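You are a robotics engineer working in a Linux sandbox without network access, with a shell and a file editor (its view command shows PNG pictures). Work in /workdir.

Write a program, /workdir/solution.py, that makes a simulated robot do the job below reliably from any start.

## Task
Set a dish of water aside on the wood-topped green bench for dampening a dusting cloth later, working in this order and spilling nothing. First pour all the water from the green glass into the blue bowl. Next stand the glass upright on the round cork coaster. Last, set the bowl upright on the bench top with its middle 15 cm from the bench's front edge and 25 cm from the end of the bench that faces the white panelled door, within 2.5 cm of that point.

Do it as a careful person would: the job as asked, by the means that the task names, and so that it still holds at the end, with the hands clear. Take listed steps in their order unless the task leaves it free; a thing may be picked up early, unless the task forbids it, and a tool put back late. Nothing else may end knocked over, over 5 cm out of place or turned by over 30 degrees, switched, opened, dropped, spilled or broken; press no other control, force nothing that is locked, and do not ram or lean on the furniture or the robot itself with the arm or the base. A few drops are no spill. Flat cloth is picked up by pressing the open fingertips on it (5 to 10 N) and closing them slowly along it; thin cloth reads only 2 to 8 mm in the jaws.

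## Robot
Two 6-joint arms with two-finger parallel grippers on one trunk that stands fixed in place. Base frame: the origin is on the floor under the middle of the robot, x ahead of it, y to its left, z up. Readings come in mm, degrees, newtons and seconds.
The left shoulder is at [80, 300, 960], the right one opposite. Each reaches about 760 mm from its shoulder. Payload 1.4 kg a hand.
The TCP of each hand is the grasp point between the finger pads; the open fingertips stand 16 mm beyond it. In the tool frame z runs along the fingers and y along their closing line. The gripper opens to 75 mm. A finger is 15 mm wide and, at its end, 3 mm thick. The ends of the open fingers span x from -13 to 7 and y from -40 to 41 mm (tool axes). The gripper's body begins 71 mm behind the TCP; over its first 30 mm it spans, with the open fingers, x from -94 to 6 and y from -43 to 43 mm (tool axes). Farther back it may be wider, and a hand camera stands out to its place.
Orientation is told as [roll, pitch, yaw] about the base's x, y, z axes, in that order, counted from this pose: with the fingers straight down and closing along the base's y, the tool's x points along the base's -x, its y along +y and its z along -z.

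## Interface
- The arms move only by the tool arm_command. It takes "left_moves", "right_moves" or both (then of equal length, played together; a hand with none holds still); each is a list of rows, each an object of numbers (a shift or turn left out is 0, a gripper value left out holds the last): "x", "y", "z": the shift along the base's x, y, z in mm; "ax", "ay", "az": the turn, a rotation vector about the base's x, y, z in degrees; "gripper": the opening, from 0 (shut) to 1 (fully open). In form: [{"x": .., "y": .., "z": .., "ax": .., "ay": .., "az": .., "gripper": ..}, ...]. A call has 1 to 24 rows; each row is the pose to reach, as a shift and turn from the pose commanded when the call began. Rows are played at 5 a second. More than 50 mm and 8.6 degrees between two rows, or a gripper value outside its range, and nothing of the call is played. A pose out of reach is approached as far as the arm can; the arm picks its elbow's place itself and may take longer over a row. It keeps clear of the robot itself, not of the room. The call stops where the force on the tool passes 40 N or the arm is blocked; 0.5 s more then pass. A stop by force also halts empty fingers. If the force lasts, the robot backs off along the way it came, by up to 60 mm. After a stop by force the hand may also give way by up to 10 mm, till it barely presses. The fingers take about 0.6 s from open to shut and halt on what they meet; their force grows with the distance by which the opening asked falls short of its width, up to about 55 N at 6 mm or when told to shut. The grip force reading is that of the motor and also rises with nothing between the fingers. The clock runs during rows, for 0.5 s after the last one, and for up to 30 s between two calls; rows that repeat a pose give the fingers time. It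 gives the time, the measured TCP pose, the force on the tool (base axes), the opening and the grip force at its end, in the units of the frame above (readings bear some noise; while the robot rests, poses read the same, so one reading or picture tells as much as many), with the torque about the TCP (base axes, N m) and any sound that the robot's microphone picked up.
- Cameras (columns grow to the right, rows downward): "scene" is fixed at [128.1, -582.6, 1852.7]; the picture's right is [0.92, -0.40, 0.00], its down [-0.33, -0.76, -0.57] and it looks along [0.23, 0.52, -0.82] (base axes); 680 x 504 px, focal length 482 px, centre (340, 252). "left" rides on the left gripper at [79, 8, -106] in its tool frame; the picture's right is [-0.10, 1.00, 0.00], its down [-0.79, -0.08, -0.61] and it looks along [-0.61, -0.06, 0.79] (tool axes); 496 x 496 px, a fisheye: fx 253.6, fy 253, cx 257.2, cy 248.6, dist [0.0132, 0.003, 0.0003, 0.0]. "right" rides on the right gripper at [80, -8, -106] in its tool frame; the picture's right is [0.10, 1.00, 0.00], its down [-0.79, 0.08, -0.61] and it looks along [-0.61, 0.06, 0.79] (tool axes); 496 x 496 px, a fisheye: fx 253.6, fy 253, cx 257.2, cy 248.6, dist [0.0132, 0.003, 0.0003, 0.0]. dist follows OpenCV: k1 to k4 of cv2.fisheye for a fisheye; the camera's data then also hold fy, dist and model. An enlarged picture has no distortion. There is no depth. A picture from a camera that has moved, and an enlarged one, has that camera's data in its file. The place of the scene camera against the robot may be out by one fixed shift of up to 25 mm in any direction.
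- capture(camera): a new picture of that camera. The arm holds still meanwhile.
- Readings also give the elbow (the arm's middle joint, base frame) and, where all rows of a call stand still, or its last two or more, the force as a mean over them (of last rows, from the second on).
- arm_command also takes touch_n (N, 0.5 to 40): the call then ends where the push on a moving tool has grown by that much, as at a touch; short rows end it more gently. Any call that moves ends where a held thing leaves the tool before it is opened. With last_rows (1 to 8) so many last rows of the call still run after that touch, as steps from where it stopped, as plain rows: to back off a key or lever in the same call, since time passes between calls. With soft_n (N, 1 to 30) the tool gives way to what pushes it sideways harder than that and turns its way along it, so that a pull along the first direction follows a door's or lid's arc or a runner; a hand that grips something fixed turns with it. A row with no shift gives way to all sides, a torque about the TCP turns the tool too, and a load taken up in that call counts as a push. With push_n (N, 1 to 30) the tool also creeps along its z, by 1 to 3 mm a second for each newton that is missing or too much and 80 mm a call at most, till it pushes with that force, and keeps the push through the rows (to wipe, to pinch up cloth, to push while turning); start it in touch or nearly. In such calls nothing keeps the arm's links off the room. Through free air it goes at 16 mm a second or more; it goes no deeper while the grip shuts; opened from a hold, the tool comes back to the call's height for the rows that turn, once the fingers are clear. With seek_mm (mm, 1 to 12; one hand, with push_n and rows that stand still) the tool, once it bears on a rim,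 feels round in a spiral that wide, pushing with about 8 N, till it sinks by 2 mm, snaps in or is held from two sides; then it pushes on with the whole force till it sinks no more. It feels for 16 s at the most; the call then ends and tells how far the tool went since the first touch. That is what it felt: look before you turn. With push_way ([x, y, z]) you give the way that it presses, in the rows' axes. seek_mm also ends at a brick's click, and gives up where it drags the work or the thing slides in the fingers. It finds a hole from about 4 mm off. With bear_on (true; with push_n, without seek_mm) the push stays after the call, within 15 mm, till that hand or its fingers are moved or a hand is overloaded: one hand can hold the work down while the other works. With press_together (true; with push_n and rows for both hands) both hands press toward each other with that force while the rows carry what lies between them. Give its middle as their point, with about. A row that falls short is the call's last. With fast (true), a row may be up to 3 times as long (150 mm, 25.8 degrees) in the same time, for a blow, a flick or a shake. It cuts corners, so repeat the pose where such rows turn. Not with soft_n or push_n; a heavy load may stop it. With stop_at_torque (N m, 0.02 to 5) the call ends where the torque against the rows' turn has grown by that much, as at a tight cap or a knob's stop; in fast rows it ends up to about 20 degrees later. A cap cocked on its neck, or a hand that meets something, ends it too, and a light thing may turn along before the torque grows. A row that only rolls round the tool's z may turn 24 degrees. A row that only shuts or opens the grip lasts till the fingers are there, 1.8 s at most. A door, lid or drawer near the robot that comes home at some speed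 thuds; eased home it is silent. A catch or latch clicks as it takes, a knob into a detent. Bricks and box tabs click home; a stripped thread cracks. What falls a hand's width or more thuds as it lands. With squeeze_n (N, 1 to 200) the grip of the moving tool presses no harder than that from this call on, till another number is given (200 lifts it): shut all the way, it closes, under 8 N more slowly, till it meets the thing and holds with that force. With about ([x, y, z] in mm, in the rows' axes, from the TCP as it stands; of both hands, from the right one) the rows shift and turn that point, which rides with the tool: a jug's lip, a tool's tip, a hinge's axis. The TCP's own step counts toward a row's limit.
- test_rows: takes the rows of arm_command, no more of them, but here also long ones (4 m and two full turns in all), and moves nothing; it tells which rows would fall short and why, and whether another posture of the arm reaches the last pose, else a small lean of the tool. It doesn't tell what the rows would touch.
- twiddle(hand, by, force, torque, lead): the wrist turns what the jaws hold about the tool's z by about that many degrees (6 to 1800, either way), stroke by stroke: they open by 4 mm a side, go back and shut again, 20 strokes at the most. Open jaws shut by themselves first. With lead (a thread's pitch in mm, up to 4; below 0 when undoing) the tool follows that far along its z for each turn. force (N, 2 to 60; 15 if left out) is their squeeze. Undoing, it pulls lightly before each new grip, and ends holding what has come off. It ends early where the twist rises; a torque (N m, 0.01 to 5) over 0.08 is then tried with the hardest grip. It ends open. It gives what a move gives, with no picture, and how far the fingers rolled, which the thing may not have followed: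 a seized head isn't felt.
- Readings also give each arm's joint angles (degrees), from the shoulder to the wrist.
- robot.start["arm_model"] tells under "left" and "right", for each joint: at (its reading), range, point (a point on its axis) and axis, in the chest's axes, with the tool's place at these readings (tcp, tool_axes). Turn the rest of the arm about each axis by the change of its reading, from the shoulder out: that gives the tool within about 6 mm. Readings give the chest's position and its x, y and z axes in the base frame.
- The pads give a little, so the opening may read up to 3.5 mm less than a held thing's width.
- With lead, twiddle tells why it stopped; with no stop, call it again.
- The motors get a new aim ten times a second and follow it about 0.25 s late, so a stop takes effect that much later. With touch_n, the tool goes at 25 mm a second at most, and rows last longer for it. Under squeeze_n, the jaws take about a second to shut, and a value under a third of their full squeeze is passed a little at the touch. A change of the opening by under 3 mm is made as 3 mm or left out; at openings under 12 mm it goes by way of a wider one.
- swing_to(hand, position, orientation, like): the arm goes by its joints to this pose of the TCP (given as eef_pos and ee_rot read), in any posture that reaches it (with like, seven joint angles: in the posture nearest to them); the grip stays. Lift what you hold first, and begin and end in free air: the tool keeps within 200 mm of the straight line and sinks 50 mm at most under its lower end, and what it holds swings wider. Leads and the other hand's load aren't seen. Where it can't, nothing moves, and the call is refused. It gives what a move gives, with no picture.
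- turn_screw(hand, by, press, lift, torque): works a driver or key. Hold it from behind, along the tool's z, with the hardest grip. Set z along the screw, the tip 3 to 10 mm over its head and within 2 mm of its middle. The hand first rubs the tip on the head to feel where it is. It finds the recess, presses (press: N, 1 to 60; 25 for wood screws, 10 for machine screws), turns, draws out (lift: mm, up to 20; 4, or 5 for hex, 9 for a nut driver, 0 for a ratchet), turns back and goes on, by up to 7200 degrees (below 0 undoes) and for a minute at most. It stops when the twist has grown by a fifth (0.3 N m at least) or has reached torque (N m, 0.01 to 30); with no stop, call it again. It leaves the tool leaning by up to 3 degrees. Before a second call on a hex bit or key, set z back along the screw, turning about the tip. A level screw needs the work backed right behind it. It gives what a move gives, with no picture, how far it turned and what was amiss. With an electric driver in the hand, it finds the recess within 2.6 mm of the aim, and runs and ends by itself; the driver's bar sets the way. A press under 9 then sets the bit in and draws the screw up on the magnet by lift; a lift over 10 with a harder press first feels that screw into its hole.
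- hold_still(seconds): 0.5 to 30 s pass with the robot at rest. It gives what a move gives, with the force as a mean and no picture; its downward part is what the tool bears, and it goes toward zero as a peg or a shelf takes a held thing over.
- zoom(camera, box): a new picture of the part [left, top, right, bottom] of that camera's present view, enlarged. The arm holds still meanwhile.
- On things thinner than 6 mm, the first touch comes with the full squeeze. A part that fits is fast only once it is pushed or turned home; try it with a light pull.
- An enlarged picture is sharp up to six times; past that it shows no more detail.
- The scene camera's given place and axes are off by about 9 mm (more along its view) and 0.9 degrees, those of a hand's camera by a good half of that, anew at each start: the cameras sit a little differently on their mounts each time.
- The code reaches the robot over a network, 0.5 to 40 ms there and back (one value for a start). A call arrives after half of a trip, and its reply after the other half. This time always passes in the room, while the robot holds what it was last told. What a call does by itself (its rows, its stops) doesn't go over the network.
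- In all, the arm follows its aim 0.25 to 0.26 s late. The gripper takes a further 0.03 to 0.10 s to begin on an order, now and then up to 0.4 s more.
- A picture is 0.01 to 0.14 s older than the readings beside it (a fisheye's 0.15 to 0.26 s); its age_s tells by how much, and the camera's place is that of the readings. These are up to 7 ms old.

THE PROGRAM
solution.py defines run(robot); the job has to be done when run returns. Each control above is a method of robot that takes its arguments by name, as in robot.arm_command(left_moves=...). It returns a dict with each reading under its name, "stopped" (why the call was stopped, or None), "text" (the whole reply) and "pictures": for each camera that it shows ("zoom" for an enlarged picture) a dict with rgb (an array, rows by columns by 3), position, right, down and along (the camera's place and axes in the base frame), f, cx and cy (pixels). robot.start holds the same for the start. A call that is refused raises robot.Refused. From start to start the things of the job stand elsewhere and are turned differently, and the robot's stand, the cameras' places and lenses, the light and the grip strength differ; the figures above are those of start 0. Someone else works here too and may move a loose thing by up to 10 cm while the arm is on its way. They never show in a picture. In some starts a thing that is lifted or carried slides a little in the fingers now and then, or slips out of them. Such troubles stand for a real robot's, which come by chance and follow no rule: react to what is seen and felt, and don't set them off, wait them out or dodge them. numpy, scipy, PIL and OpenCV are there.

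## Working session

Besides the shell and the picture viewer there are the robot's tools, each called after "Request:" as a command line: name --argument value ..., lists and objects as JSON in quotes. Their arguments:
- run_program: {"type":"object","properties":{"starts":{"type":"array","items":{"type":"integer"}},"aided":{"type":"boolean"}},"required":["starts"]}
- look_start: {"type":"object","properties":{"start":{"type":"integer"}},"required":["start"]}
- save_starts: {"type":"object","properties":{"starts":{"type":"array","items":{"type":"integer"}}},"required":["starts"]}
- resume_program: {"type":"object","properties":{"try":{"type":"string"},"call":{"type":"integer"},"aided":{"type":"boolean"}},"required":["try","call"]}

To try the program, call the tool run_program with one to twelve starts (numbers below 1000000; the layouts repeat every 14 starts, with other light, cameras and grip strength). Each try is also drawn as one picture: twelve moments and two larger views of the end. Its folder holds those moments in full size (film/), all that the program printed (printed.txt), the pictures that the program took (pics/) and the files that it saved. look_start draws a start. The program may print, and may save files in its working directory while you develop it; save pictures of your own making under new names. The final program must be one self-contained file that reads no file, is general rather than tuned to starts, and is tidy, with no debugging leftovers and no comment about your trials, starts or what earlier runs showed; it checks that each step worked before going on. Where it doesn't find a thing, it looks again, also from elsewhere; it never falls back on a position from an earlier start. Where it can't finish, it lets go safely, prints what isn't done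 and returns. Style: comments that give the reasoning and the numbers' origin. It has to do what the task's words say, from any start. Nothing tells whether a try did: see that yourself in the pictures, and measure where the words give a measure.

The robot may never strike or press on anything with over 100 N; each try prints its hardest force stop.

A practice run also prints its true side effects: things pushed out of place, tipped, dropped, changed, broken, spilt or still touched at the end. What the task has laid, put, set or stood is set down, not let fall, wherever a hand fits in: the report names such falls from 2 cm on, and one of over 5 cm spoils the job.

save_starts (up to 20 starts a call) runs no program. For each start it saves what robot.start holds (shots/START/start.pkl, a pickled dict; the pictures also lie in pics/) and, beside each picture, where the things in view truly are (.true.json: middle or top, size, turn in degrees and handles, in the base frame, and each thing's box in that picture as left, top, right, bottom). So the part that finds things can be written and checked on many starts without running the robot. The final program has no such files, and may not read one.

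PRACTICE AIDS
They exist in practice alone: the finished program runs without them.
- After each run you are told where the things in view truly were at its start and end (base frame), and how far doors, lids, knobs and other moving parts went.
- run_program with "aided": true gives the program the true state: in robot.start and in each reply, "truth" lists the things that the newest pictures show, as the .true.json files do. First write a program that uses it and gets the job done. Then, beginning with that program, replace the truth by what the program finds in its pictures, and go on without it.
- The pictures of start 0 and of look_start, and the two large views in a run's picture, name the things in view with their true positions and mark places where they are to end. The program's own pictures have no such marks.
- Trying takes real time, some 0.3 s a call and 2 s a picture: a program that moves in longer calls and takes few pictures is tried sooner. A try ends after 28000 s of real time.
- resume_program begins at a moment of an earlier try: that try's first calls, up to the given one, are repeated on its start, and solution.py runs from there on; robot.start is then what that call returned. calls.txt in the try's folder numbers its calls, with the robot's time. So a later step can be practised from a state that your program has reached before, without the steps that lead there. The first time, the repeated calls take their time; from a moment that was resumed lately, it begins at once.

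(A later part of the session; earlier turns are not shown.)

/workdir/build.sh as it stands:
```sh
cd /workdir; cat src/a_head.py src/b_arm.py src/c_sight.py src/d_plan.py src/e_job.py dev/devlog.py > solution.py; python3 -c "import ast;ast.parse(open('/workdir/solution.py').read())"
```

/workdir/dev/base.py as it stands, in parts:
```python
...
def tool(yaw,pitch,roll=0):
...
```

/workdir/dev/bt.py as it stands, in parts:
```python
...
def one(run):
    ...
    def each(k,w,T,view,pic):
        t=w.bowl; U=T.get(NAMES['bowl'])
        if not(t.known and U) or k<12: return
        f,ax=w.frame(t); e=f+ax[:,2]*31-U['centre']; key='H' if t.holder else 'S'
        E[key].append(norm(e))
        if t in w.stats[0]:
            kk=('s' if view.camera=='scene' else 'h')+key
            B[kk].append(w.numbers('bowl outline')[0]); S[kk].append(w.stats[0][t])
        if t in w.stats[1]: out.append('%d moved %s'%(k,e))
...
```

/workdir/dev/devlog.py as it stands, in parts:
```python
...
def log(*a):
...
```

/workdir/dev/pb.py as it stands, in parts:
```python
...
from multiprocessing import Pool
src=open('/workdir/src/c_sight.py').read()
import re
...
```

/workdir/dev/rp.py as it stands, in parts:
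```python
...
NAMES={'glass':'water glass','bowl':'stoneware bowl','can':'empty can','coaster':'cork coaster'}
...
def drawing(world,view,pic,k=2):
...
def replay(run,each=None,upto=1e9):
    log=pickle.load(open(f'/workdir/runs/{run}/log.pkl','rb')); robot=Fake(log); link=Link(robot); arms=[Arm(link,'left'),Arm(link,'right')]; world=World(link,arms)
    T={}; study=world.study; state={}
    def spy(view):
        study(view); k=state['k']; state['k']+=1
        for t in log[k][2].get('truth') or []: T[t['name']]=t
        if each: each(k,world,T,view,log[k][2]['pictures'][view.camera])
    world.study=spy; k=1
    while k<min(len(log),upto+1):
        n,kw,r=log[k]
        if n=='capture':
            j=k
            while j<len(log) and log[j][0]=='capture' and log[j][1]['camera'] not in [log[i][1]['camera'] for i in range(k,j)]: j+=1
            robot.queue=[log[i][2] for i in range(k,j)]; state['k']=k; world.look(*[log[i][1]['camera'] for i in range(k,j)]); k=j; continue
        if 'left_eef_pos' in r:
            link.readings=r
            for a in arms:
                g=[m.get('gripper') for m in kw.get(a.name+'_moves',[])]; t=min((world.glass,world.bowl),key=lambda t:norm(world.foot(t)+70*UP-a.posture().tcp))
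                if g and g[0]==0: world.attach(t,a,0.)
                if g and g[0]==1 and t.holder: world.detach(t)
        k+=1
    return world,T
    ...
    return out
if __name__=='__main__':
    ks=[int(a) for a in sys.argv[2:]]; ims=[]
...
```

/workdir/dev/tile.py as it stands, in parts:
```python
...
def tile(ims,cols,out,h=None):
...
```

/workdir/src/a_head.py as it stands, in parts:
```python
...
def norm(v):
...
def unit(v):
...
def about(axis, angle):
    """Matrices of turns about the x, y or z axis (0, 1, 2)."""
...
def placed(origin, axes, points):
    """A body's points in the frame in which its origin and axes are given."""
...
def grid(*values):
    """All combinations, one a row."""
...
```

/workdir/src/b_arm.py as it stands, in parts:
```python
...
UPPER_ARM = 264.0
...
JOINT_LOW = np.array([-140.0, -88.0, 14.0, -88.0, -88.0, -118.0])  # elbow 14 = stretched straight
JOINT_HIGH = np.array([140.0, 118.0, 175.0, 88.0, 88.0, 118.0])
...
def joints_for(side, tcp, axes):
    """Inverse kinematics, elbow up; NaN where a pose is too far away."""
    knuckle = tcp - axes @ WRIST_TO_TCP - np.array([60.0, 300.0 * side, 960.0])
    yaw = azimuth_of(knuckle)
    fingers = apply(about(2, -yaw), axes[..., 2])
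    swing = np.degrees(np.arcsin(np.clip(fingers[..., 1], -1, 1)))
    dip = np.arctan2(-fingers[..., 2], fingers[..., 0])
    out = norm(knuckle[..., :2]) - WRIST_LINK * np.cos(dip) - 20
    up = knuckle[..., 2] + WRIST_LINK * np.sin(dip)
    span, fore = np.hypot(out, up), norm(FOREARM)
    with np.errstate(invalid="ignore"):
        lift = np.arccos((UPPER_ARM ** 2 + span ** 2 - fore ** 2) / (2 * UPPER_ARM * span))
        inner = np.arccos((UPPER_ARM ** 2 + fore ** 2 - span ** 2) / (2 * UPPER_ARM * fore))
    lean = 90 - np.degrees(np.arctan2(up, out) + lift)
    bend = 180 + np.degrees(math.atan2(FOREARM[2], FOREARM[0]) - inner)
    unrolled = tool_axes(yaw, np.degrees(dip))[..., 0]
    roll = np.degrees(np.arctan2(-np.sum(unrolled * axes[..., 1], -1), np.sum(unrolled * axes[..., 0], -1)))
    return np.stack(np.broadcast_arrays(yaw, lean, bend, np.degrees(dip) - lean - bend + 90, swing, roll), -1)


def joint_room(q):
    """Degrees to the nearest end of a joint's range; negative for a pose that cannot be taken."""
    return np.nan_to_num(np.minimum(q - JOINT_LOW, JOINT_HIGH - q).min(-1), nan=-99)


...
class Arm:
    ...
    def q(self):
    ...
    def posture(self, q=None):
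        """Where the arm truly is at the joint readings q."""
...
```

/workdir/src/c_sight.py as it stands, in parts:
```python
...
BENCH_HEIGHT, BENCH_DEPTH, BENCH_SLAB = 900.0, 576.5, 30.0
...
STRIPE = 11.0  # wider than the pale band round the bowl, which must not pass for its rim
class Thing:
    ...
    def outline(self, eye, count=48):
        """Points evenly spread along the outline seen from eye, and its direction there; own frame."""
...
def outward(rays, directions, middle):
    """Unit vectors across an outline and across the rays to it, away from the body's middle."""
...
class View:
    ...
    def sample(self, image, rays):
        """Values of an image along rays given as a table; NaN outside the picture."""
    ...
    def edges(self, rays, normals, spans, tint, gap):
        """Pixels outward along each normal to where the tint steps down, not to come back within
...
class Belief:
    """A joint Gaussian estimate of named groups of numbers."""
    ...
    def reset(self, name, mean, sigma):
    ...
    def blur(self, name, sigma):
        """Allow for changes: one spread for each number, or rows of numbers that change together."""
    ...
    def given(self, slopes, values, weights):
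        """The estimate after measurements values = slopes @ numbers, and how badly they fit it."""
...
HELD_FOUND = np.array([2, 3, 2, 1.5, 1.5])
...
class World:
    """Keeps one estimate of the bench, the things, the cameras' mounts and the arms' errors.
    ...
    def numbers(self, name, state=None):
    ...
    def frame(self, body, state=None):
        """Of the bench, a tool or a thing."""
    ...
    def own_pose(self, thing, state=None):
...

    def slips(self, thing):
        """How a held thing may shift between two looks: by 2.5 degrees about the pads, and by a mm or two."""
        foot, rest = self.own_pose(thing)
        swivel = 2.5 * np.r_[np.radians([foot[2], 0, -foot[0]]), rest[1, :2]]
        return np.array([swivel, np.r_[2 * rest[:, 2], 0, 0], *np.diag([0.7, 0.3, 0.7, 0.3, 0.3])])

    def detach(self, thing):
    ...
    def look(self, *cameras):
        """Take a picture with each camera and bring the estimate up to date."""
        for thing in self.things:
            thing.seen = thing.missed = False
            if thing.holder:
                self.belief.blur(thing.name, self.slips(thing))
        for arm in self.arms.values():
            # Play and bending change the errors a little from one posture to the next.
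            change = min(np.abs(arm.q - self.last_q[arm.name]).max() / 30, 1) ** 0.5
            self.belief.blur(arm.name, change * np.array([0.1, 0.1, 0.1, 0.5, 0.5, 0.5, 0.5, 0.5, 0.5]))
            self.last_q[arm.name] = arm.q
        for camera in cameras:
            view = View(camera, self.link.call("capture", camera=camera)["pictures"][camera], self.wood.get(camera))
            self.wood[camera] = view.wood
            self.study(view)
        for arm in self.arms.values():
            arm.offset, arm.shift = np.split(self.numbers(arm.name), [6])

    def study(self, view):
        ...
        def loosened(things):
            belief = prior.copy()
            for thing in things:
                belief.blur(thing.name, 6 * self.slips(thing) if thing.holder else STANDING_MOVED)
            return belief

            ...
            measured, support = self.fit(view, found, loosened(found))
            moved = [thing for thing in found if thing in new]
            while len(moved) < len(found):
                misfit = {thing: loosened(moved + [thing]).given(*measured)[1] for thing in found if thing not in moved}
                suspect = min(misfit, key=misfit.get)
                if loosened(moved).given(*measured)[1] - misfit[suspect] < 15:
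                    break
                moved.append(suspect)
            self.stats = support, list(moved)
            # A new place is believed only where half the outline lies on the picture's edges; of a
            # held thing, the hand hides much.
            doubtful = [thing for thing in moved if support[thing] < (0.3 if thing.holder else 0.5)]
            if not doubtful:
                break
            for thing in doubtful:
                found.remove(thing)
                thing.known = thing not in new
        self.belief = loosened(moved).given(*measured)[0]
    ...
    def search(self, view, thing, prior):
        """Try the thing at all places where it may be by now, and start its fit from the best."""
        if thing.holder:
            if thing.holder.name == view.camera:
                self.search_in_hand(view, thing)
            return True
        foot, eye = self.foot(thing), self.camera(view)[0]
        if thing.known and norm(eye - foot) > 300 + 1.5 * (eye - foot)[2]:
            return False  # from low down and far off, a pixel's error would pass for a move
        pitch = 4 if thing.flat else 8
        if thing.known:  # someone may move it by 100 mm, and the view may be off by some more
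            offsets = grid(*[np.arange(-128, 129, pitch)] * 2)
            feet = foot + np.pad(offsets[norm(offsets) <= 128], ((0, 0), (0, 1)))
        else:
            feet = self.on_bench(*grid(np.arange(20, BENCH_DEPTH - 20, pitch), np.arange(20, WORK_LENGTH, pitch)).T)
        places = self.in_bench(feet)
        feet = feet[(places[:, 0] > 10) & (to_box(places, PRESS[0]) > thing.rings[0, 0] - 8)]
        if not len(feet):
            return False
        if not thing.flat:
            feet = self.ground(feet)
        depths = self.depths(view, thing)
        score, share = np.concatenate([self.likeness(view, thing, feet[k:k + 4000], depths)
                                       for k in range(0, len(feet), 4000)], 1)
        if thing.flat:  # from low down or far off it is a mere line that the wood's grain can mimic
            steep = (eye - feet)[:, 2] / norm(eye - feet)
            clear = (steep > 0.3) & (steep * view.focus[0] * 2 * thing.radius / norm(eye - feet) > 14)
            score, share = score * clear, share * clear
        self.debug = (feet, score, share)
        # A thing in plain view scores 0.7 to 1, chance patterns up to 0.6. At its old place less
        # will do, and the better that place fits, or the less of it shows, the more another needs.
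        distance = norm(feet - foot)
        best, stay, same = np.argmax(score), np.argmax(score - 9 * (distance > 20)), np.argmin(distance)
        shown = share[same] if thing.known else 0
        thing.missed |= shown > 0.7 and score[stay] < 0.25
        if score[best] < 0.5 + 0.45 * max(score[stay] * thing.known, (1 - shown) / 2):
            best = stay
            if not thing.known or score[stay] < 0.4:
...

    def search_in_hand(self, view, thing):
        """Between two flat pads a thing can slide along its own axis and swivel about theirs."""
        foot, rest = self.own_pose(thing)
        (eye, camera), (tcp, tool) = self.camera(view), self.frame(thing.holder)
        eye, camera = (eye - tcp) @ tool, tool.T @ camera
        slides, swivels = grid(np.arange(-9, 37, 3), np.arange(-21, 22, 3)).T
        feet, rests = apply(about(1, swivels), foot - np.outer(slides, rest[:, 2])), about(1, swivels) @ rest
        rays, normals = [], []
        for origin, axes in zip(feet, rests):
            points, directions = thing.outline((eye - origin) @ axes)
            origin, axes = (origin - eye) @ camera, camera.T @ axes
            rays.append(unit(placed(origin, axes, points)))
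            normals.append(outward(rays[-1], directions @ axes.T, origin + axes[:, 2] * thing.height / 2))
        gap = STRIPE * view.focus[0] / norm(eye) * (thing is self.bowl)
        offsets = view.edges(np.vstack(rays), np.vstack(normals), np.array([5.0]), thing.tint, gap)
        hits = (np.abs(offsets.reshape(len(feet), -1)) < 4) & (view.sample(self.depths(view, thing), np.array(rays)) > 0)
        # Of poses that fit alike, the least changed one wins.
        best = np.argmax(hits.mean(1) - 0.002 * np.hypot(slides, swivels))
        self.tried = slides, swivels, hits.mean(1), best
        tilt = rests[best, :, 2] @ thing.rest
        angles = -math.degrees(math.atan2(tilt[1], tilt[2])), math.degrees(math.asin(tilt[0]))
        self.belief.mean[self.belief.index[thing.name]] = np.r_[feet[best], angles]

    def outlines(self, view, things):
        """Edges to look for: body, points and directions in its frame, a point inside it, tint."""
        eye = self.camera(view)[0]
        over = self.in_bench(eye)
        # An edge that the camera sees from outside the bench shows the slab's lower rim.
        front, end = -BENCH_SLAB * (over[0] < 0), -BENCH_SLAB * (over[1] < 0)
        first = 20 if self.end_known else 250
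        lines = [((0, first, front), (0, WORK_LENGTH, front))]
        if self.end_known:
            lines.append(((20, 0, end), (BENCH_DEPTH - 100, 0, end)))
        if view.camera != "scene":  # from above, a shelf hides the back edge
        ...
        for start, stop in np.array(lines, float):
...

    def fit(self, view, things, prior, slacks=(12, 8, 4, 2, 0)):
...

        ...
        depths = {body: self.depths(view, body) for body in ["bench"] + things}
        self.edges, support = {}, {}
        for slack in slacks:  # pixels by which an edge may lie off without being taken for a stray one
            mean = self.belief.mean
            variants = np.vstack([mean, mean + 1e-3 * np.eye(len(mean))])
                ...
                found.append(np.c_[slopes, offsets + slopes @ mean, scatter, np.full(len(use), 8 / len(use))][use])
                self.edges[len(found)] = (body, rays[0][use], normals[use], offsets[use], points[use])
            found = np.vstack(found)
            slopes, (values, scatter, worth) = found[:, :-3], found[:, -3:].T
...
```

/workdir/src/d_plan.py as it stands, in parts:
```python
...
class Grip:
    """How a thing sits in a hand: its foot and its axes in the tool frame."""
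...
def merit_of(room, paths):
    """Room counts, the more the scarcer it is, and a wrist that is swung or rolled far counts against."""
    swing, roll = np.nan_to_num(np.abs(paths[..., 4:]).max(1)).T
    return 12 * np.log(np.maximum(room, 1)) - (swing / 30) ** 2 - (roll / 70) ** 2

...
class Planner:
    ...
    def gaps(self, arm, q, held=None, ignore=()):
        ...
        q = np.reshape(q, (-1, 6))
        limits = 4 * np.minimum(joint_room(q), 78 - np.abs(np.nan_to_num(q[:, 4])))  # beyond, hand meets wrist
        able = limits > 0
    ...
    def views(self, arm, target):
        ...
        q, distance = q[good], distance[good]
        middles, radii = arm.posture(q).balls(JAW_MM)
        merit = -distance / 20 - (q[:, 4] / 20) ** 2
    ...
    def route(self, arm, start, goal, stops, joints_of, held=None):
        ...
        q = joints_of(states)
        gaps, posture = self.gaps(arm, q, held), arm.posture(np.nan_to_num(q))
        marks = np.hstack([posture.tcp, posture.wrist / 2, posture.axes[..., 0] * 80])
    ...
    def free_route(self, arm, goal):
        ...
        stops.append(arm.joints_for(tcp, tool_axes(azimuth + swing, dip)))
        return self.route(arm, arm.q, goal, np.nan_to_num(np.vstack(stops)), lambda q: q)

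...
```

View /workdir/tmp/a.png

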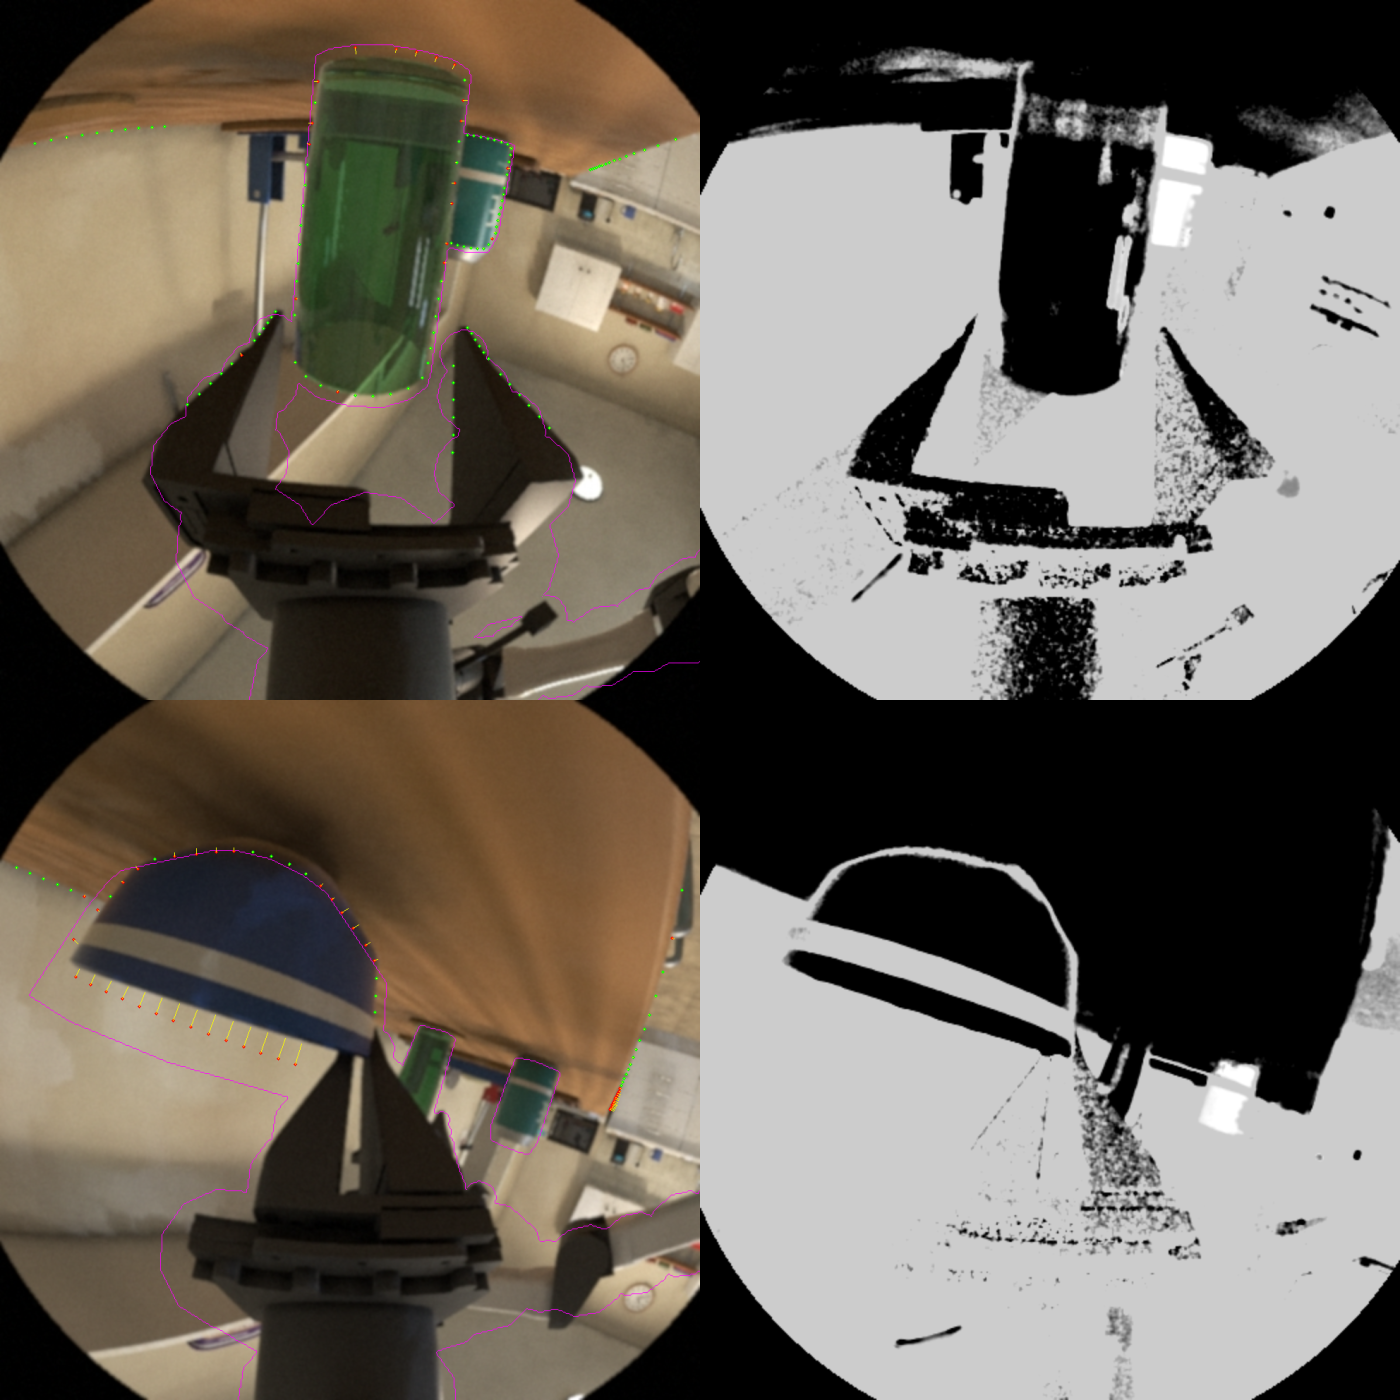

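```bash
cd /workdir; python3 - <<'EOF'
def edit(p,pairs):
    s=open(p).read()
    for a,b in pairs:
        assert s.count(a)==1,(p,s.count(a),a)
        s=s.replace(a,b)
    open(p,'w').write(s)
edit('src/b_arm.py',[
('"""Inverse kinematics, elbow up; NaN where a pose is too far away."""','"""Inverse kinematics, elbow up. Toward a pose that is too far away the arm is stretched straight."""'),
('''    with np.errstate(invalid="ignore"):
        lift = np.arccos((UPPER_ARM ** 2 + span ** 2 - fore ** 2) / (2 * UPPER_ARM * span))
        inner = np.arccos((UPPER_ARM ** 2 + fore ** 2 - span ** 2) / (2 * UPPER_ARM * fore))
''','''    lift = np.arccos(np.clip((UPPER_ARM ** 2 + span ** 2 - fore ** 2) / (2 * UPPER_ARM * span), -1, 1))
    inner = np.arccos(np.clip((UPPER_ARM ** 2 + fore ** 2 - span ** 2) / (2 * UPPER_ARM * fore), -1, 1))
'''),
('return np.nan_to_num(np.minimum(q - JOINT_LOW, JOINT_HIGH - q).min(-1), nan=-99)','return np.minimum(q - JOINT_LOW, JOINT_HIGH - q).min(-1)'),
])
edit('src/d_plan.py',[
('np.nan_to_num(np.abs(paths[..., 4:]).max(1)).T','np.abs(paths[..., 4:]).max(1).T'),
('np.abs(np.nan_to_num(q[:, 4]))','np.abs(q[:, 4])'),
('arm.posture(np.nan_to_num(q))','arm.posture(q)'),
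('np.nan_to_num(np.vstack(stops))','np.vstack(stops)'),
])
s=open('src/c_sight.py').read()
a=s.index('    def search_in_hand'); b=s.index('    def outlines(self')
s=s[:a]+'''    def search_in_hand(self, view, thing):
        """Between two flat pads a thing can slide any way along them, and swivel."""
        foot, rest = self.own_pose(thing)
        (eye, camera), (tcp, tool) = self.camera(view), self.frame(thing.holder)
        eye, camera = (eye - tcp) @ tool, tool.T @ camera
        slides, swivels = grid(np.arange(-24, 25, 4), [0], np.arange(-24, 25, 4)), np.arange(-20, 21, 4)
        slides = slides[norm(slides) < 26]
        gap, depths = STRIPE * view.focus[0] / norm(eye) * (thing is self.bowl), self.depths(view, thing)
        scores = []
        for swivel in swivels:
            origin, axes = about(1, swivel) @ foot - eye, about(1, swivel) @ rest
            points, directions = thing.outline(-origin @ axes, 32)
            rays = unit(placed(origin + slides, axes, points)) @ camera
            middle = origin + axes[:, 2] * thing.height / 2
            normals = outward(placed(origin, axes, points), directions @ axes.T, middle) @ camera
            offsets = view.edges(np.vstack(rays), np.tile(normals, (len(slides), 1)), np.array([6.0]), thing.tint, gap)
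            hits = np.nan_to_num(np.exp(-(offsets.reshape(len(slides), -1) / 5) ** 2)) * (view.sample(depths, rays) > 0)
            scores.append(hits.mean(1) - 0.002 * np.hypot(norm(slides), swivel))  # if alike, the least change wins
        swivel, slide = np.unravel_index(np.argmax(scores), np.shape(scores))
        self.tried = slides[slide], swivels[swivel], np.max(scores)  #DEV
        turned = about(1, swivels[swivel])
        tilt = turned @ rest[:, 2] @ thing.rest
        angles = -math.degrees(math.atan2(tilt[1], tilt[2])), math.degrees(math.asin(tilt[0]))
        self.belief.mean[self.belief.index[thing.name]] = np.r_[turned @ foot + slides[slide], angles]

'''+s[b:]
open('src/c_sight.py','w').write(s)
edit('src/c_sight.py',[
('''    def slips(self, thing):
        """How a held thing may shift between two looks: by 2.5 degrees about the pads, and by a mm or two."""
        foot, rest = self.own_pose(thing)
        swivel = 2.5 * np.r_[np.radians([foot[2], 0, -foot[0]]), rest[1, :2]]
        return np.array([swivel, np.r_[2 * rest[:, 2], 0, 0], *np.diag([0.7, 0.3, 0.7, 0.3, 0.3])])
''','''    def slips(self, thing, swivel, slide):
        """How a held thing may shift: about the pads, along them (most readily along its own axis), and a little across."""
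        foot, rest = self.own_pose(thing)
        return np.array([swivel * np.r_[np.radians([foot[2], 0, -foot[0]]), rest[1, :2]], np.r_[2 * rest[:, 2], 0, 0],
                         *np.diag([slide, slide / 4, slide, slide / 4, slide / 4])])
'''),
('self.belief.blur(thing.name, self.slips(thing))','self.belief.blur(thing.name, self.slips(thing, 2.5, 1))'),
('6 * self.slips(thing) if','self.slips(thing, 15, 10) if'),
('''            return False  # from low down and far off, a pixel's error would pass for a move
''','''            return False  # from low down and far off, a pixel's error would pass for a move
        if thing is self.can and eye[2] < BENCH_HEIGHT + thing.height + 30:
            return False  # its grey top doesn't show against the walls
'''),
('            self.stats = support, list(moved)\n','            self.stats = support, list(moved)  #DEV\n'),
('        self.debug = (feet, score, share)\n','        self.debug = (feet, score, share)  #DEV\n'),
('        self.edges, support = {}, {}\n','        support = {}\n        self.edges = {}  #DEV\n'),
('offsets[use], points[use])\n','offsets[use], points[use])  #DEV\n'),
])
EOF
cd dev; export OMP_NUM_THREADS=1; cat > hb.py <<'EOF'
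"""held-thing errors against the truth (relative to the standing things)"""
from rp import *
from multiprocessing import Pool
H={'glass':65,'bowl':31,'can':61,'coaster':3}
def one(run):
    out=[]; E=[]
    def each(k,w,T,view,pic):
        for t in w.things:
            if t.holder and t.holder.name==view.camera:
                err=lambda t:(lambda f,ax:f+ax[:,2]*H[t.name]-T[NAMES[t.name]]['centre'])(*w.frame(t))
                e=err(t)-np.median([err(o) for o in w.things if not o.holder and NAMES[o.name] in T],0); E.append(norm(e))
                g=Grip(t.holder,t,*w.own_pose(t))
                if norm(e)>6 or t in w.stats[1] or os.environ.get('V'): out.append('  %d %s err %s sup %.2f %s h %.1f dip %.1f w %.1f'%(k,t.name,e,w.stats[0].get(t,-1),'MOVED' if t in w.stats[1] else '',-g.foot@g.rest[:,2],g.dip,t.holder.width)+' tried %s %d %.2f'%w.tried)
    t0=time.time(); replay(run,each); return ['%s med %.1f max %.1f %.0fs'%(run,np.median(E),max(E),time.time()-t0)]+out
if __name__=='__main__':
    for o in Pool(2).map(one,sys.argv[1:]): print('\n'.join(o))
EOF
python3 hb.py 024_start212 020_start10 020_start13 023_start10 020_start9 024_start216 024_start223 023_start1
```

```text
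024_start212 med 2.2 max 13.4 72s
  142 bowl err [-7.7 -5.2  9.6] sup 0.52  h 50.0 dip 37.0 w 3.6 tried [ 4.  0. 20.] 4 0.68
  145 bowl err [-4.5  1.2  6.3] sup 0.52  h 54.5 dip 42.0 w 3.6 tried [ 0.  0. 12.] 4 0.63
  177 bowl err [-2.   3.1 10.8] sup 0.52  h 52.3 dip 37.6 w 3.4 tried [ 8.  0. 16.] 4 0.62
  181 bowl err [-0.5  3.2  5.2] sup 0.69  h 57.1 dip 39.0 w 3.4 tried [4. 0. 0.] 0 0.61
020_start10 med 2.5 max 15.1 72s
  128 bowl err [-0.6  3.3 14.8] sup 0.71  h 54.2 dip 36.5 w 3.0 tried [12.  0. 20.] 12 0.57
  158 bowl err [ 1.6 -0.2 -0.5] sup 0.88 MOVED h 64.5 dip 35.0 w 3.3 tried [8. 0. 4.] 4 0.67
020_start13 med 1.9 max 8.6 54s
  112 bowl err [-3.6  3.6  7. ] sup 0.65  h 53.6 dip 35.7 w 3.5 tried [ 4.  0. 12.] 4 0.67
023_start10 med 2.3 max 4.7 48s
020_start9 med 2.3 max 4.9 47s
024_start216 med 3.1 max 4.2 51s
024_start223 med 2.3 max 3.7 52s
023_start1 med 2.1 max 3.8 52s
```

```bash
cd /workdir/dev; export OMP_NUM_THREADS=1; cat > dbg.py <<'EOF'
from rp import *
run,K=sys.argv[1],int(sys.argv[2]); Z={'k':0}; ims=[]
fit=World.fit; given=Belief.given
def f(w,view,things,prior,**kw):
    on=Z['k']==K-1
    if on: print('fit in',[t.name for t in things],w.numbers('bowl'),kw)
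    r=fit(w,view,things,prior,**kw)
    if on:
        print(' out',w.numbers('bowl'),'prior',w.numbers('bowl',prior.mean),'sd',np.sqrt(np.diag(prior.cov))[prior.index['bowl']],{getattr(t,'name',t):round(v,2) for t,v in r[1].items()},'bias',w.numbers('bowl outline'),'misfit %.1f'%prior.given(*r[0])[1]); Z['m']=r[0]
        ims.append(drawing(w,view,L[K][2]['pictures'][view.camera]))
        if not things: Z['p']=prior
        else: print(' tight misfit',Z['p'].given(*r[0])[1])
    return r
World.fit=f; L=pickle.load(open(f'/workdir/runs/{run}/log.pkl','rb'))
def each(k,*a): Z['k']=k
replay(run,each,K); tile(ims[1:],2,'/workdir/tmp/a.png',h=700)
EOF
python3 dbg.py 024_start212 142
```

```text
fit in [] [ 49.3 -43.8  38.2  -0.6  -1.1] {}
 out [ 49.3 -43.9  38.2  -0.6  -1.1] prior [ 49.3 -43.8  38.2  -0.6  -1.1] sd [3.2 1.2 2.9 2.6 1.7] {'bench': np.float64(0.15)} bias [0.] misfit 1.6
fit in ['bowl'] [ 55.8 -43.9  54.7  -3.9   0.8] {}
 out [ 50.1 -43.6  49.8   1.4  -3.4] prior [ 49.3 -43.8  38.2  -0.6  -1.1] sd [17.8  2.8 18.  13.   8. ] {'bench': np.float64(0.18), 'bowl': np.float64(0.52)} bias [-0.1] misfit 3.6
 tight misfit 16.524258305156827
fit in ['bowl'] [ 47.8 -42.9  46.8   4.4  -4.3] {'slacks': [0]}
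 out [ 49.8 -43.4  38.7  -0.6  -1.2] prior [ 49.3 -43.8  38.2  -0.6  -1.1] sd [3.2 1.2 2.9 2.6 1.7] {'bench': np.float64(0.15), 'bowl': np.float64(0.46)} bias [0.1] misfit 2.9
 tight misfit 2.9283634216383874
```

View /workdir/tmp/a.png

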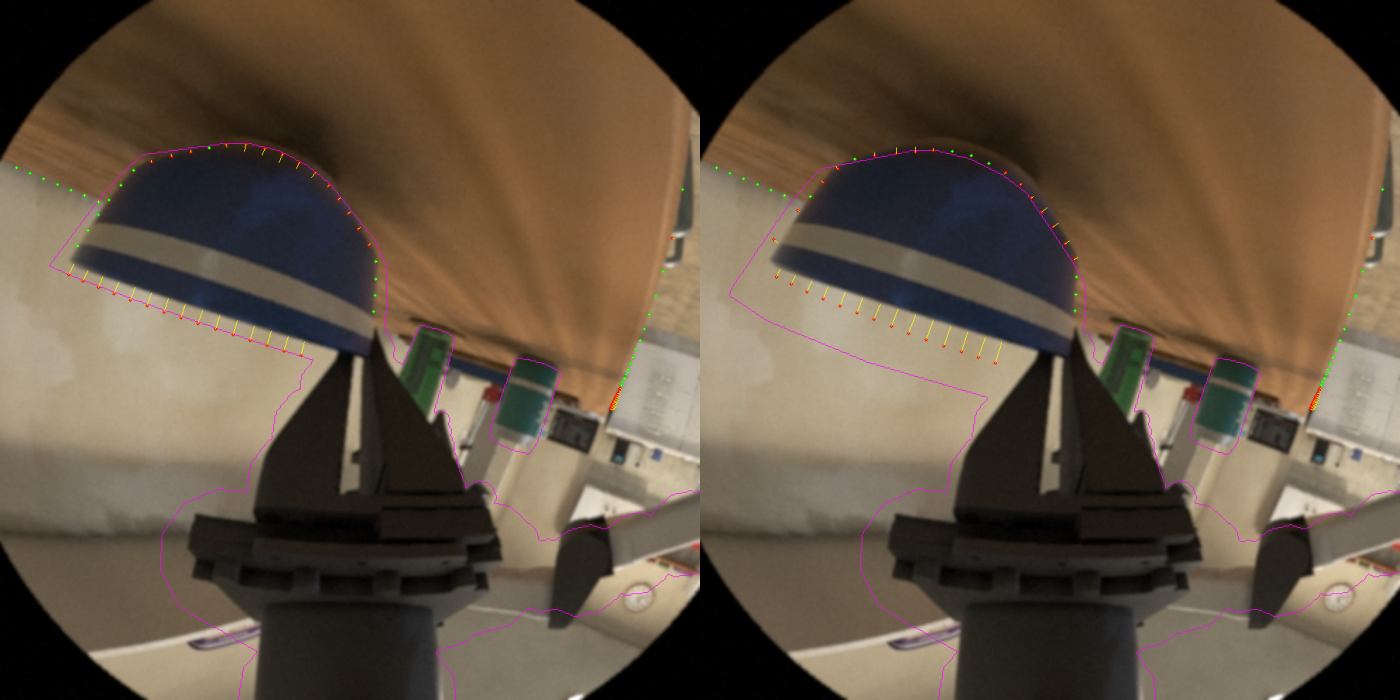

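```bash
cd /workdir; python3 - <<'EOF'
def edit(p,pairs):
    s=open(p).read()
    for a,b in pairs:
        assert s.count(a)==1,(p,s.count(a),a)
        s=s.replace(a,b)
    open(p,'w').write(s)
edit('src/c_sight.py',[
('''        self.tried = slides[slide], swivels[swivel], np.max(scores)  #DEV
''','''        unchanged = scores[len(swivels) // 2][len(slides) // 2]
        self.tried = slides[slide], swivels[swivel], np.max(scores), unchanged  #DEV
        if np.max(scores) < max(unchanged + 0.12, 0.35):
            return  # a smaller shift is left to the fit
'''),
('''        self.belief.mean[self.belief.index[thing.name]] = np.r_[turned @ foot + slides[slide], angles]
''','''        for belief in (self.belief, prior):
            belief.reset(thing.name, np.r_[turned @ foot + slides[slide], angles], HELD_FOUND)
        prior.blur(thing.name, self.slips(thing))
'''),
('def search_in_hand(self, view, thing):','def search_in_hand(self, view, thing, prior):'),
('self.search_in_hand(view, thing)','self.search_in_hand(view, thing, prior)'),
('''    def slips(self, thing, swivel, slide):
        """How a held thing may shift: about the pads, along them (most readily along its own axis), and a little across."""
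        foot, rest = self.own_pose(thing)
        return np.array([swivel * np.r_[np.radians([foot[2], 0, -foot[0]]), rest[1, :2]], np.r_[2 * rest[:, 2], 0, 0],
                         *np.diag([slide, slide / 4, slide, slide / 4, slide / 4])])
''','''    def slips(self, thing):
        """How a held thing may creep between two looks: by 2.5 degrees about the pads, and by a mm or two."""
        foot, rest = self.own_pose(thing)
        swivel = 2.5 * np.r_[np.radians([foot[2], 0, -foot[0]]), rest[1, :2]]
        return np.array([swivel, np.r_[2 * rest[:, 2], 0, 0], *np.diag([1, 0.3, 1, 0.3, 0.3])])
'''),
('self.slips(thing, 2.5, 1))','self.slips(thing))'),
('self.slips(thing, 15, 10) if','4 * self.slips(thing) if'),
])
EOF
cd dev; export OMP_NUM_THREADS=1; sed -i "s/' tried %s %d %.2f'%w.tried/' tried %s %d %.2f %.2f'%w.tried/; s/if norm(e)>6 or t in w.stats\[1\]/if norm(e)>6 or w.tried[2]-w.tried[3]>.06 or t in w.stats[1]/" hb.py; python3 hb.py 024_start212 020_start10 020_start13 023_start10 020_start9 024_start216 024_start223 023_start1 024_start214 024_start220
```

```text
024_start212 med 2.1 max 8.2 46s
  33 glass err [0.4 2.  1.6] sup 0.79  h 92.8 dip 5.3 w 64.3 tried [-4.  0.  4.] 4 0.67 0.47
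  88 glass err [0.9 0.5 0.1] sup 0.67  h 89.3 dip 57.6 w 62.9 tried [-4.  0. -4.] 0 0.61 0.48
  97 glass err [-2.4  0.2 -1. ] sup 0.67  h 83.8 dip 61.1 w 62.9 tried [ 0.  0. -8.] -4 0.58 0.42
  142 bowl err [-0.8 -1.  -0.3] sup 0.85  h 60.9 dip 36.9 w 3.6 tried [ 4.  0. 12.] 0 0.68 0.32
  177 bowl err [ 4.9  6.4 -1.6] sup 0.77  h 65.9 dip 32.6 w 3.4 tried [ 8.  0. 16.] 4 0.62 0.11
  181 bowl err [2.  2.4 0.6] sup 0.83  h 64.1 dip 35.3 w 3.4 tried [ 0.  0. -4.] -4 0.72 0.60
020_start10 med 2.5 max 7.2 58s
  128 bowl err [ 7.1  0.4 -0.7] sup 0.85  h 69.3 dip 24.9 w 3.0 tried [12.  0. 20.] 12 0.56 0.16
  153 bowl err [ 2.4 -0.1  0.7] sup 0.83  h 51.1 dip 35.3 w 3.7 tried [-4.  0.  8.] 4 0.60 0.53
  158 bowl err [ 1.6  0.1 -1. ] sup 0.88  h 64.9 dip 34.4 w 3.3 tried [8. 0. 4.] 4 0.67 0.26
020_start13 med 1.9 max 3.8 36s
  112 bowl err [-2.6  2.3  1.6] sup 0.83  h 59.6 dip 35.4 w 3.5 tried [4. 0. 4.] 0 0.67 0.29
023_start10 med 2.3 max 4.7 46s
  111 bowl err [ 4.4 -1.1  1.2] sup 0.79  h 49.1 dip 35.7 w 6.6 tried [-4.  0.  8.] 4 0.62 0.56
  115 bowl err [ 0.6 -1.6 -0.1] sup 0.83  h 52.3 dip 39.3 w 4.0 tried [-4.  0. 12.] 4 0.58 0.49
020_start9 med 2.3 max 5.6 35s
  104 bowl err [5.1 2.4 0.3] sup 0.79  h 48.0 dip 33.2 w 8.6 tried [-4.  0.  4.] 4 0.71 0.34
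024_start216 med 3.5 max 4.6 42s
  56 glass err [-0.7  0.5  3.3] sup 0.75  h 99.5 dip 1.1 w 65.3 tried [-4.  0.  4.] 4 0.65 0.45
  85 glass err [-1.6  0.7 -0.7] sup 0.79  h 96.9 dip 8.0 w 64.2 tried [-4.  0.  0.] 4 0.69 0.61
024_start223 med 2.3 max 3.7 45s
023_start1 med 2.9 max 11.2 40s
  98 glass err [ 3.8 -8.8 -5.8] sup 0.58  h 91.3 dip 2.4 w 66.0 tried [-8.  0.  8.] 0 0.59 0.41
  102 glass err [ 3.9 -3.  10.1] sup 0.54  h 90.9 dip 2.7 w 64.9 tried [ 0.  0. -4.] 4 0.60 0.58
  105 glass err [ 5.  -2.5  9.6] sup 0.60  h 91.1 dip 3.1 w 64.9 tried [0. 0. 0.] 0 0.60 0.60
  108 glass err [ 4.  -1.6  8.3] sup 0.58  h 91.7 dip 2.4 w 64.9 tried [ 4.  0. 20.] 12 0.53 0.53
024_start214 med 2.5 max 12.4 62s
  41 bowl err [ 1.   2.8 -1.9] sup 0.77  h 50.2 dip 37.0 w 8.8 tried [-4.  0.  4.] 0 0.63 0.57
  92 glass err [1.1 1.9 6.1] sup 0.77  h 96.6 dip 0.8 w 64.6 tried [-4.  0.  4.] 4 0.68 0.54
  166 glass err [1.  2.1 3.8] sup 0.77  h 99.9 dip 1.0 w 66.0 tried [-4.  0.  4.] 4 0.68 0.54
  203 glass err [  0.9  -0.9 -12.4] sup 0.77  h 99.9 dip 1.0 w 66.0 tried [0. 0. 0.] -4 0.65 0.60
024_start220 med 3.0 max 5.3 32s
  47 glass err [-0.7  2.  -0.9] sup 0.60  h 105.9 dip 5.3 w 66.1 tried [-4.  0.  4.] 8 0.64 0.55
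  132 bowl err [-4.2  2.6 -1.9] sup 0.79  h 52.3 dip 35.8 w 7.3 tried [-4.  0. -4.] -4 0.57 0.50
```

```bash
cd /workdir/dev; export OMP_NUM_THREADS=1; python3 v.py 023_start1:90,98,102,105
```

```text
023_start1 90 lef gla+[3.9 -3.9 -2.1] H(h 104.2 dip 5.8 z 20.0 tilt 2.1 w 66.3) bow+[4.4 -4.1 -0. ] can+[4.1 -5.1 -0. ] coa-[4.2 -4.3 0.2]
023_start1 98 lef gla+[7.8 -13.1 -5.7] H(h 91.3 dip 2.4 z 184.1 tilt 113.5 w 66.0) bow+[4.5 -4.2 -0. ] can+[4. -4.7 0. ] coa+[4.1 -4.1 0.2]
023_start1 102 lef gla+[8. -7.3 10.1] H(h 90.9 dip 2.7 z 37.1 tilt 2.5 w 64.9) bow+[4.5 -4.3 -0. ] can+[4. -4.7 0. ] coa-[4. -4.1 0.2]
023_start1 105 lef gla+[9. -6.7 9.6] H(h 91.1 dip 3.1 z 34.8 tilt 4.8 w 64.9) bow+[4.4 -4.3 -0. ] can+[4. -4.7 0. ] coa-[4. -4.1 0.2]
```

View /workdir/tmp/a.png

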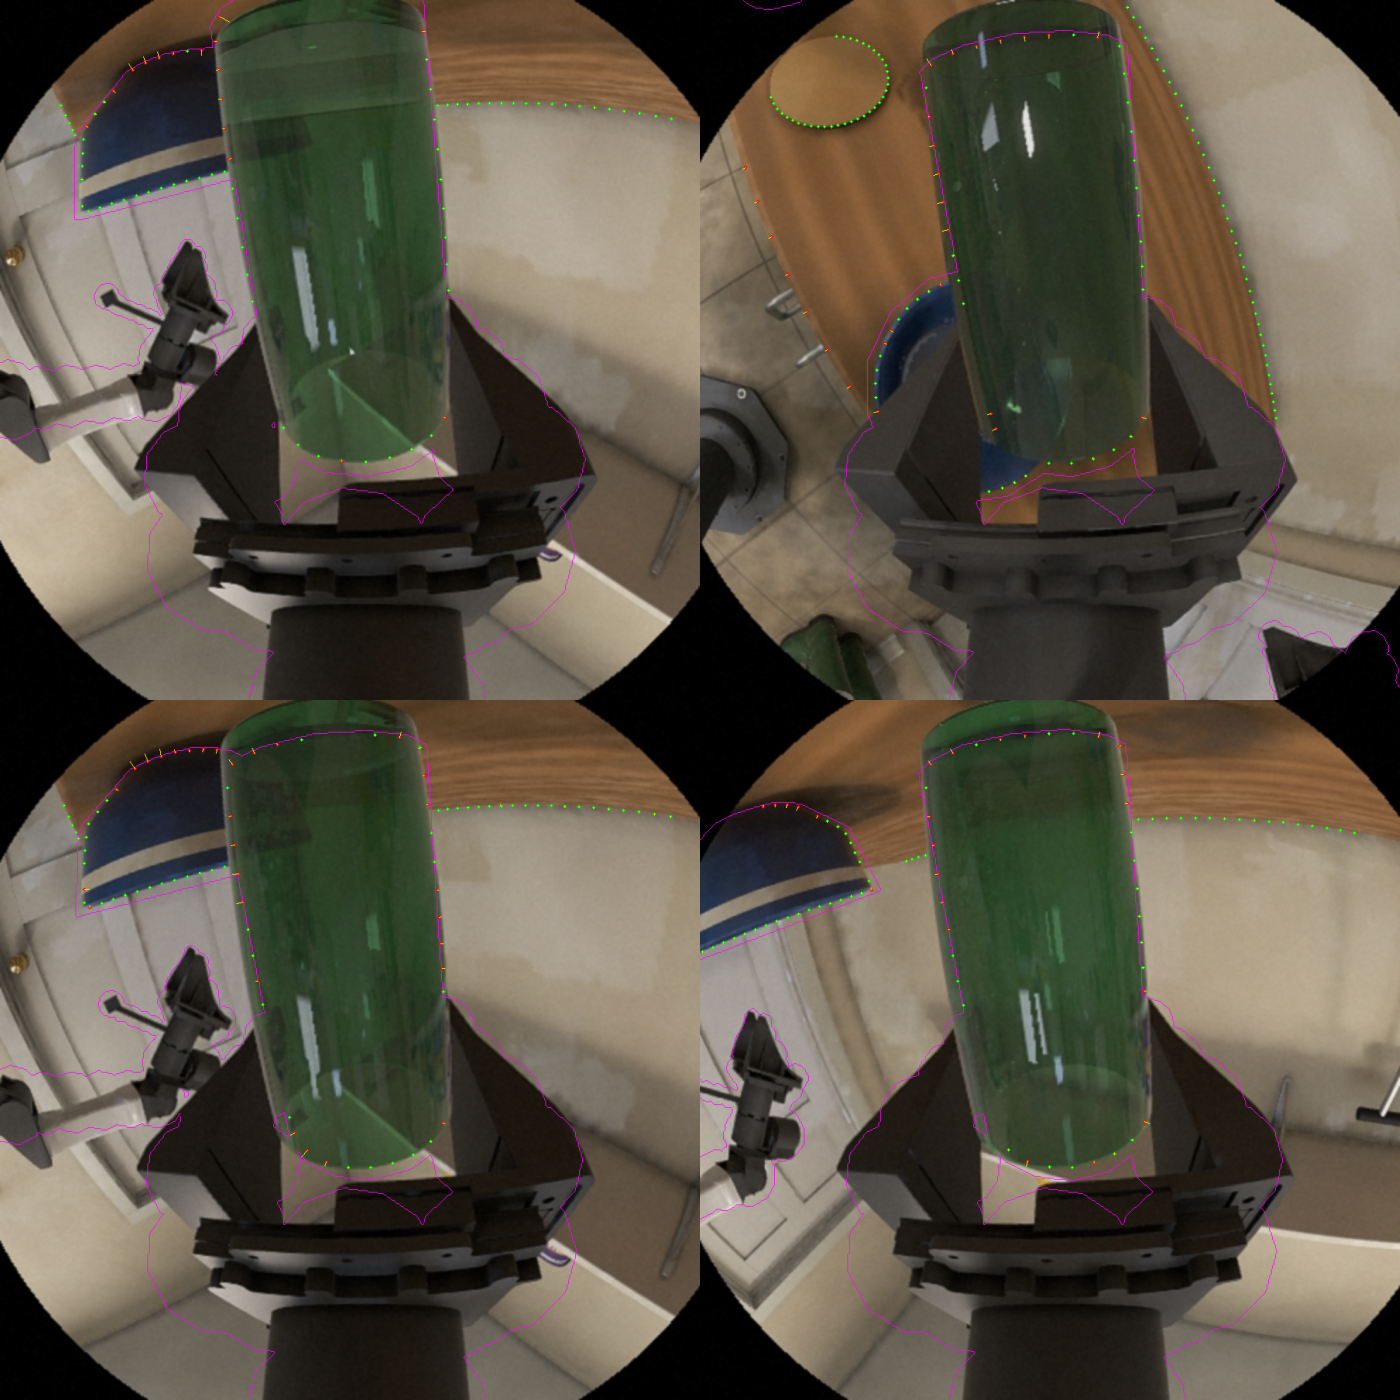

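```bash
cd /workdir; python3 - <<'EOF'
def edit(p,pairs):
    s=open(p).read()
    for a,b in pairs:
        assert s.count(a)==1,(p,s.count(a),a)
        s=s.replace(a,b)
    open(p,'w').write(s)
edit('src/c_sight.py',[
('gap, depths = STRIPE * view.focus[0] / norm(eye) * (thing is self.bowl), self.depths(view, thing)','gap, depths = STRIPE * view.focus[0] / norm(eye), self.depths(view, thing)'),
('''            hits = np.nan_to_num(np.exp(-(offsets.reshape(len(slides), -1) / 5) ** 2)) * (view.sample(depths, rays) > 0)
''','''            hits = np.nan_to_num(np.exp(-(offsets.reshape(len(slides), -1) / 5) ** 2))
            hits[~(view.sample(depths, rays) > 0)] = 0.5  # what is out of sight speaks neither for nor against
'''),
('max(unchanged + 0.12, 0.35)','max(unchanged + 0.12, 0.5)'),
])
EOF
cd dev; export OMP_NUM_THREADS=1; sed -i 's/w.tried\[3\]>.06/w.tried[3]>.1/' hb.py; python3 hb.py 024_start212 020_start10 020_start13 023_start10 020_start9 024_start216 024_start223 023_start1 024_start214 024_start220 020_start1 023_start11 023_start200 023_start207 024_start215 024_start217
```

```text
024_start212 med 2.1 max 8.2 53s
  33 glass err [0.4 2.  1.6] sup 0.79  h 92.8 dip 5.3 w 64.3 tried [-4.  0.  4.] 4 0.80 0.63
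  88 glass err [0.9 0.5 0.1] sup 0.67  h 89.3 dip 57.6 w 62.9 tried [-4.  0. -4.] 0 0.77 0.62
  97 glass err [-2.4  0.2 -1. ] sup 0.67  h 83.8 dip 61.1 w 62.9 tried [ 0.  0. -8.] -4 0.74 0.55
  142 bowl err [-0.8 -1.  -0.3] sup 0.85  h 60.9 dip 36.9 w 3.6 tried [ 4.  0. 12.] 0 0.73 0.40
  177 bowl err [ 4.9  6.4 -1.6] sup 0.77  h 65.9 dip 32.6 w 3.4 tried [ 8.  0. 16.] 4 0.66 0.19
  181 bowl err [2.  2.4 0.6] sup 0.83  h 64.1 dip 35.3 w 3.4 tried [ 0.  0. -4.] -4 0.77 0.64
020_start10 med 2.5 max 5.6 50s
  128 bowl err [1.1 0.3 5.5] sup 0.83  h 65.1 dip 31.5 w 3.0 tried [12.  0.  8.] 4 0.60 0.24
  158 bowl err [ 1.7  0.2 -1. ] sup 0.85  h 64.8 dip 34.5 w 3.3 tried [8. 0. 4.] 4 0.72 0.34
020_start13 med 1.9 max 3.8 43s
  112 bowl err [-2.6  2.3  1.6] sup 0.83  h 59.6 dip 35.4 w 3.5 tried [4. 0. 4.] 0 0.71 0.37
023_start10 med 2.3 max 4.7 42s
020_start9 med 2.3 max 5.6 37s
  104 bowl err [5.1 2.4 0.3] sup 0.79  h 48.0 dip 33.2 w 8.6 tried [-4.  0.  4.] 4 0.79 0.42
024_start216 med 3.5 max 4.6 41s
  56 glass err [-0.7  0.5  3.3] sup 0.75  h 99.5 dip 1.1 w 65.3 tried [-4.  0.  4.] 4 0.75 0.62
024_start223 med 2.3 max 3.7 43s
023_start1 med 2.2 max 3.9 39s
024_start214 med 2.5 max 12.5 68s
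  92 glass err [1.7 2.2 5.7] sup 0.77  h 97.1 dip 2.6 w 64.6 tried [-4.  0.  4.] 4 0.78 0.68
  166 glass err [1.  2.1 3.8] sup 0.77  h 99.9 dip 1.0 w 66.0 tried [-4.  0.  4.] 4 0.81 0.68
  203 glass err [  1.   -0.8 -12.5] sup 0.77  h 99.9 dip 1.0 w 66.0 tried [0. 0. 0.] -4 0.75 0.66
024_start220 med 3.0 max 5.3 37s
  132 bowl err [-4.2  2.6 -1.9] sup 0.79  h 52.3 dip 35.8 w 7.3 tried [-4.  0. -4.] -4 0.68 0.58
020_start1 med 2.3 max 3.1 45s
  204 bowl err [1.3 1.6 1.1] sup 0.71  h 46.1 dip 48.3 w 5.9 tried [-4.  0.  0.] 8 0.68 0.57
023_start11 med 2.2 max 5.2 33s
023_start200 med 3.4 max 4.5 37s
023_start207 med 2.9 max 5.0 42s
024_start215 med 2.1 max 7.7 41s
  148 bowl err [ 5.7  2.7 -4.5] sup 0.71  h 51.3 dip 32.6 w 8.6 tried [-4.  0.  8.] 4 0.73 0.59
  151 bowl err [ 6.1 -1.8 -3.9] sup 0.81  h 50.8 dip 32.8 w 8.6 tried [0. 0. 4.] 0 0.68 0.50
024_start217 med 4.1 max 5.9 62s
  106 glass err [ 2.2 -0.7  3.4] sup 0.75  h 100.2 dip 3.3 w 65.6 tried [-4.  0.  0.] 0 0.72 0.58
```

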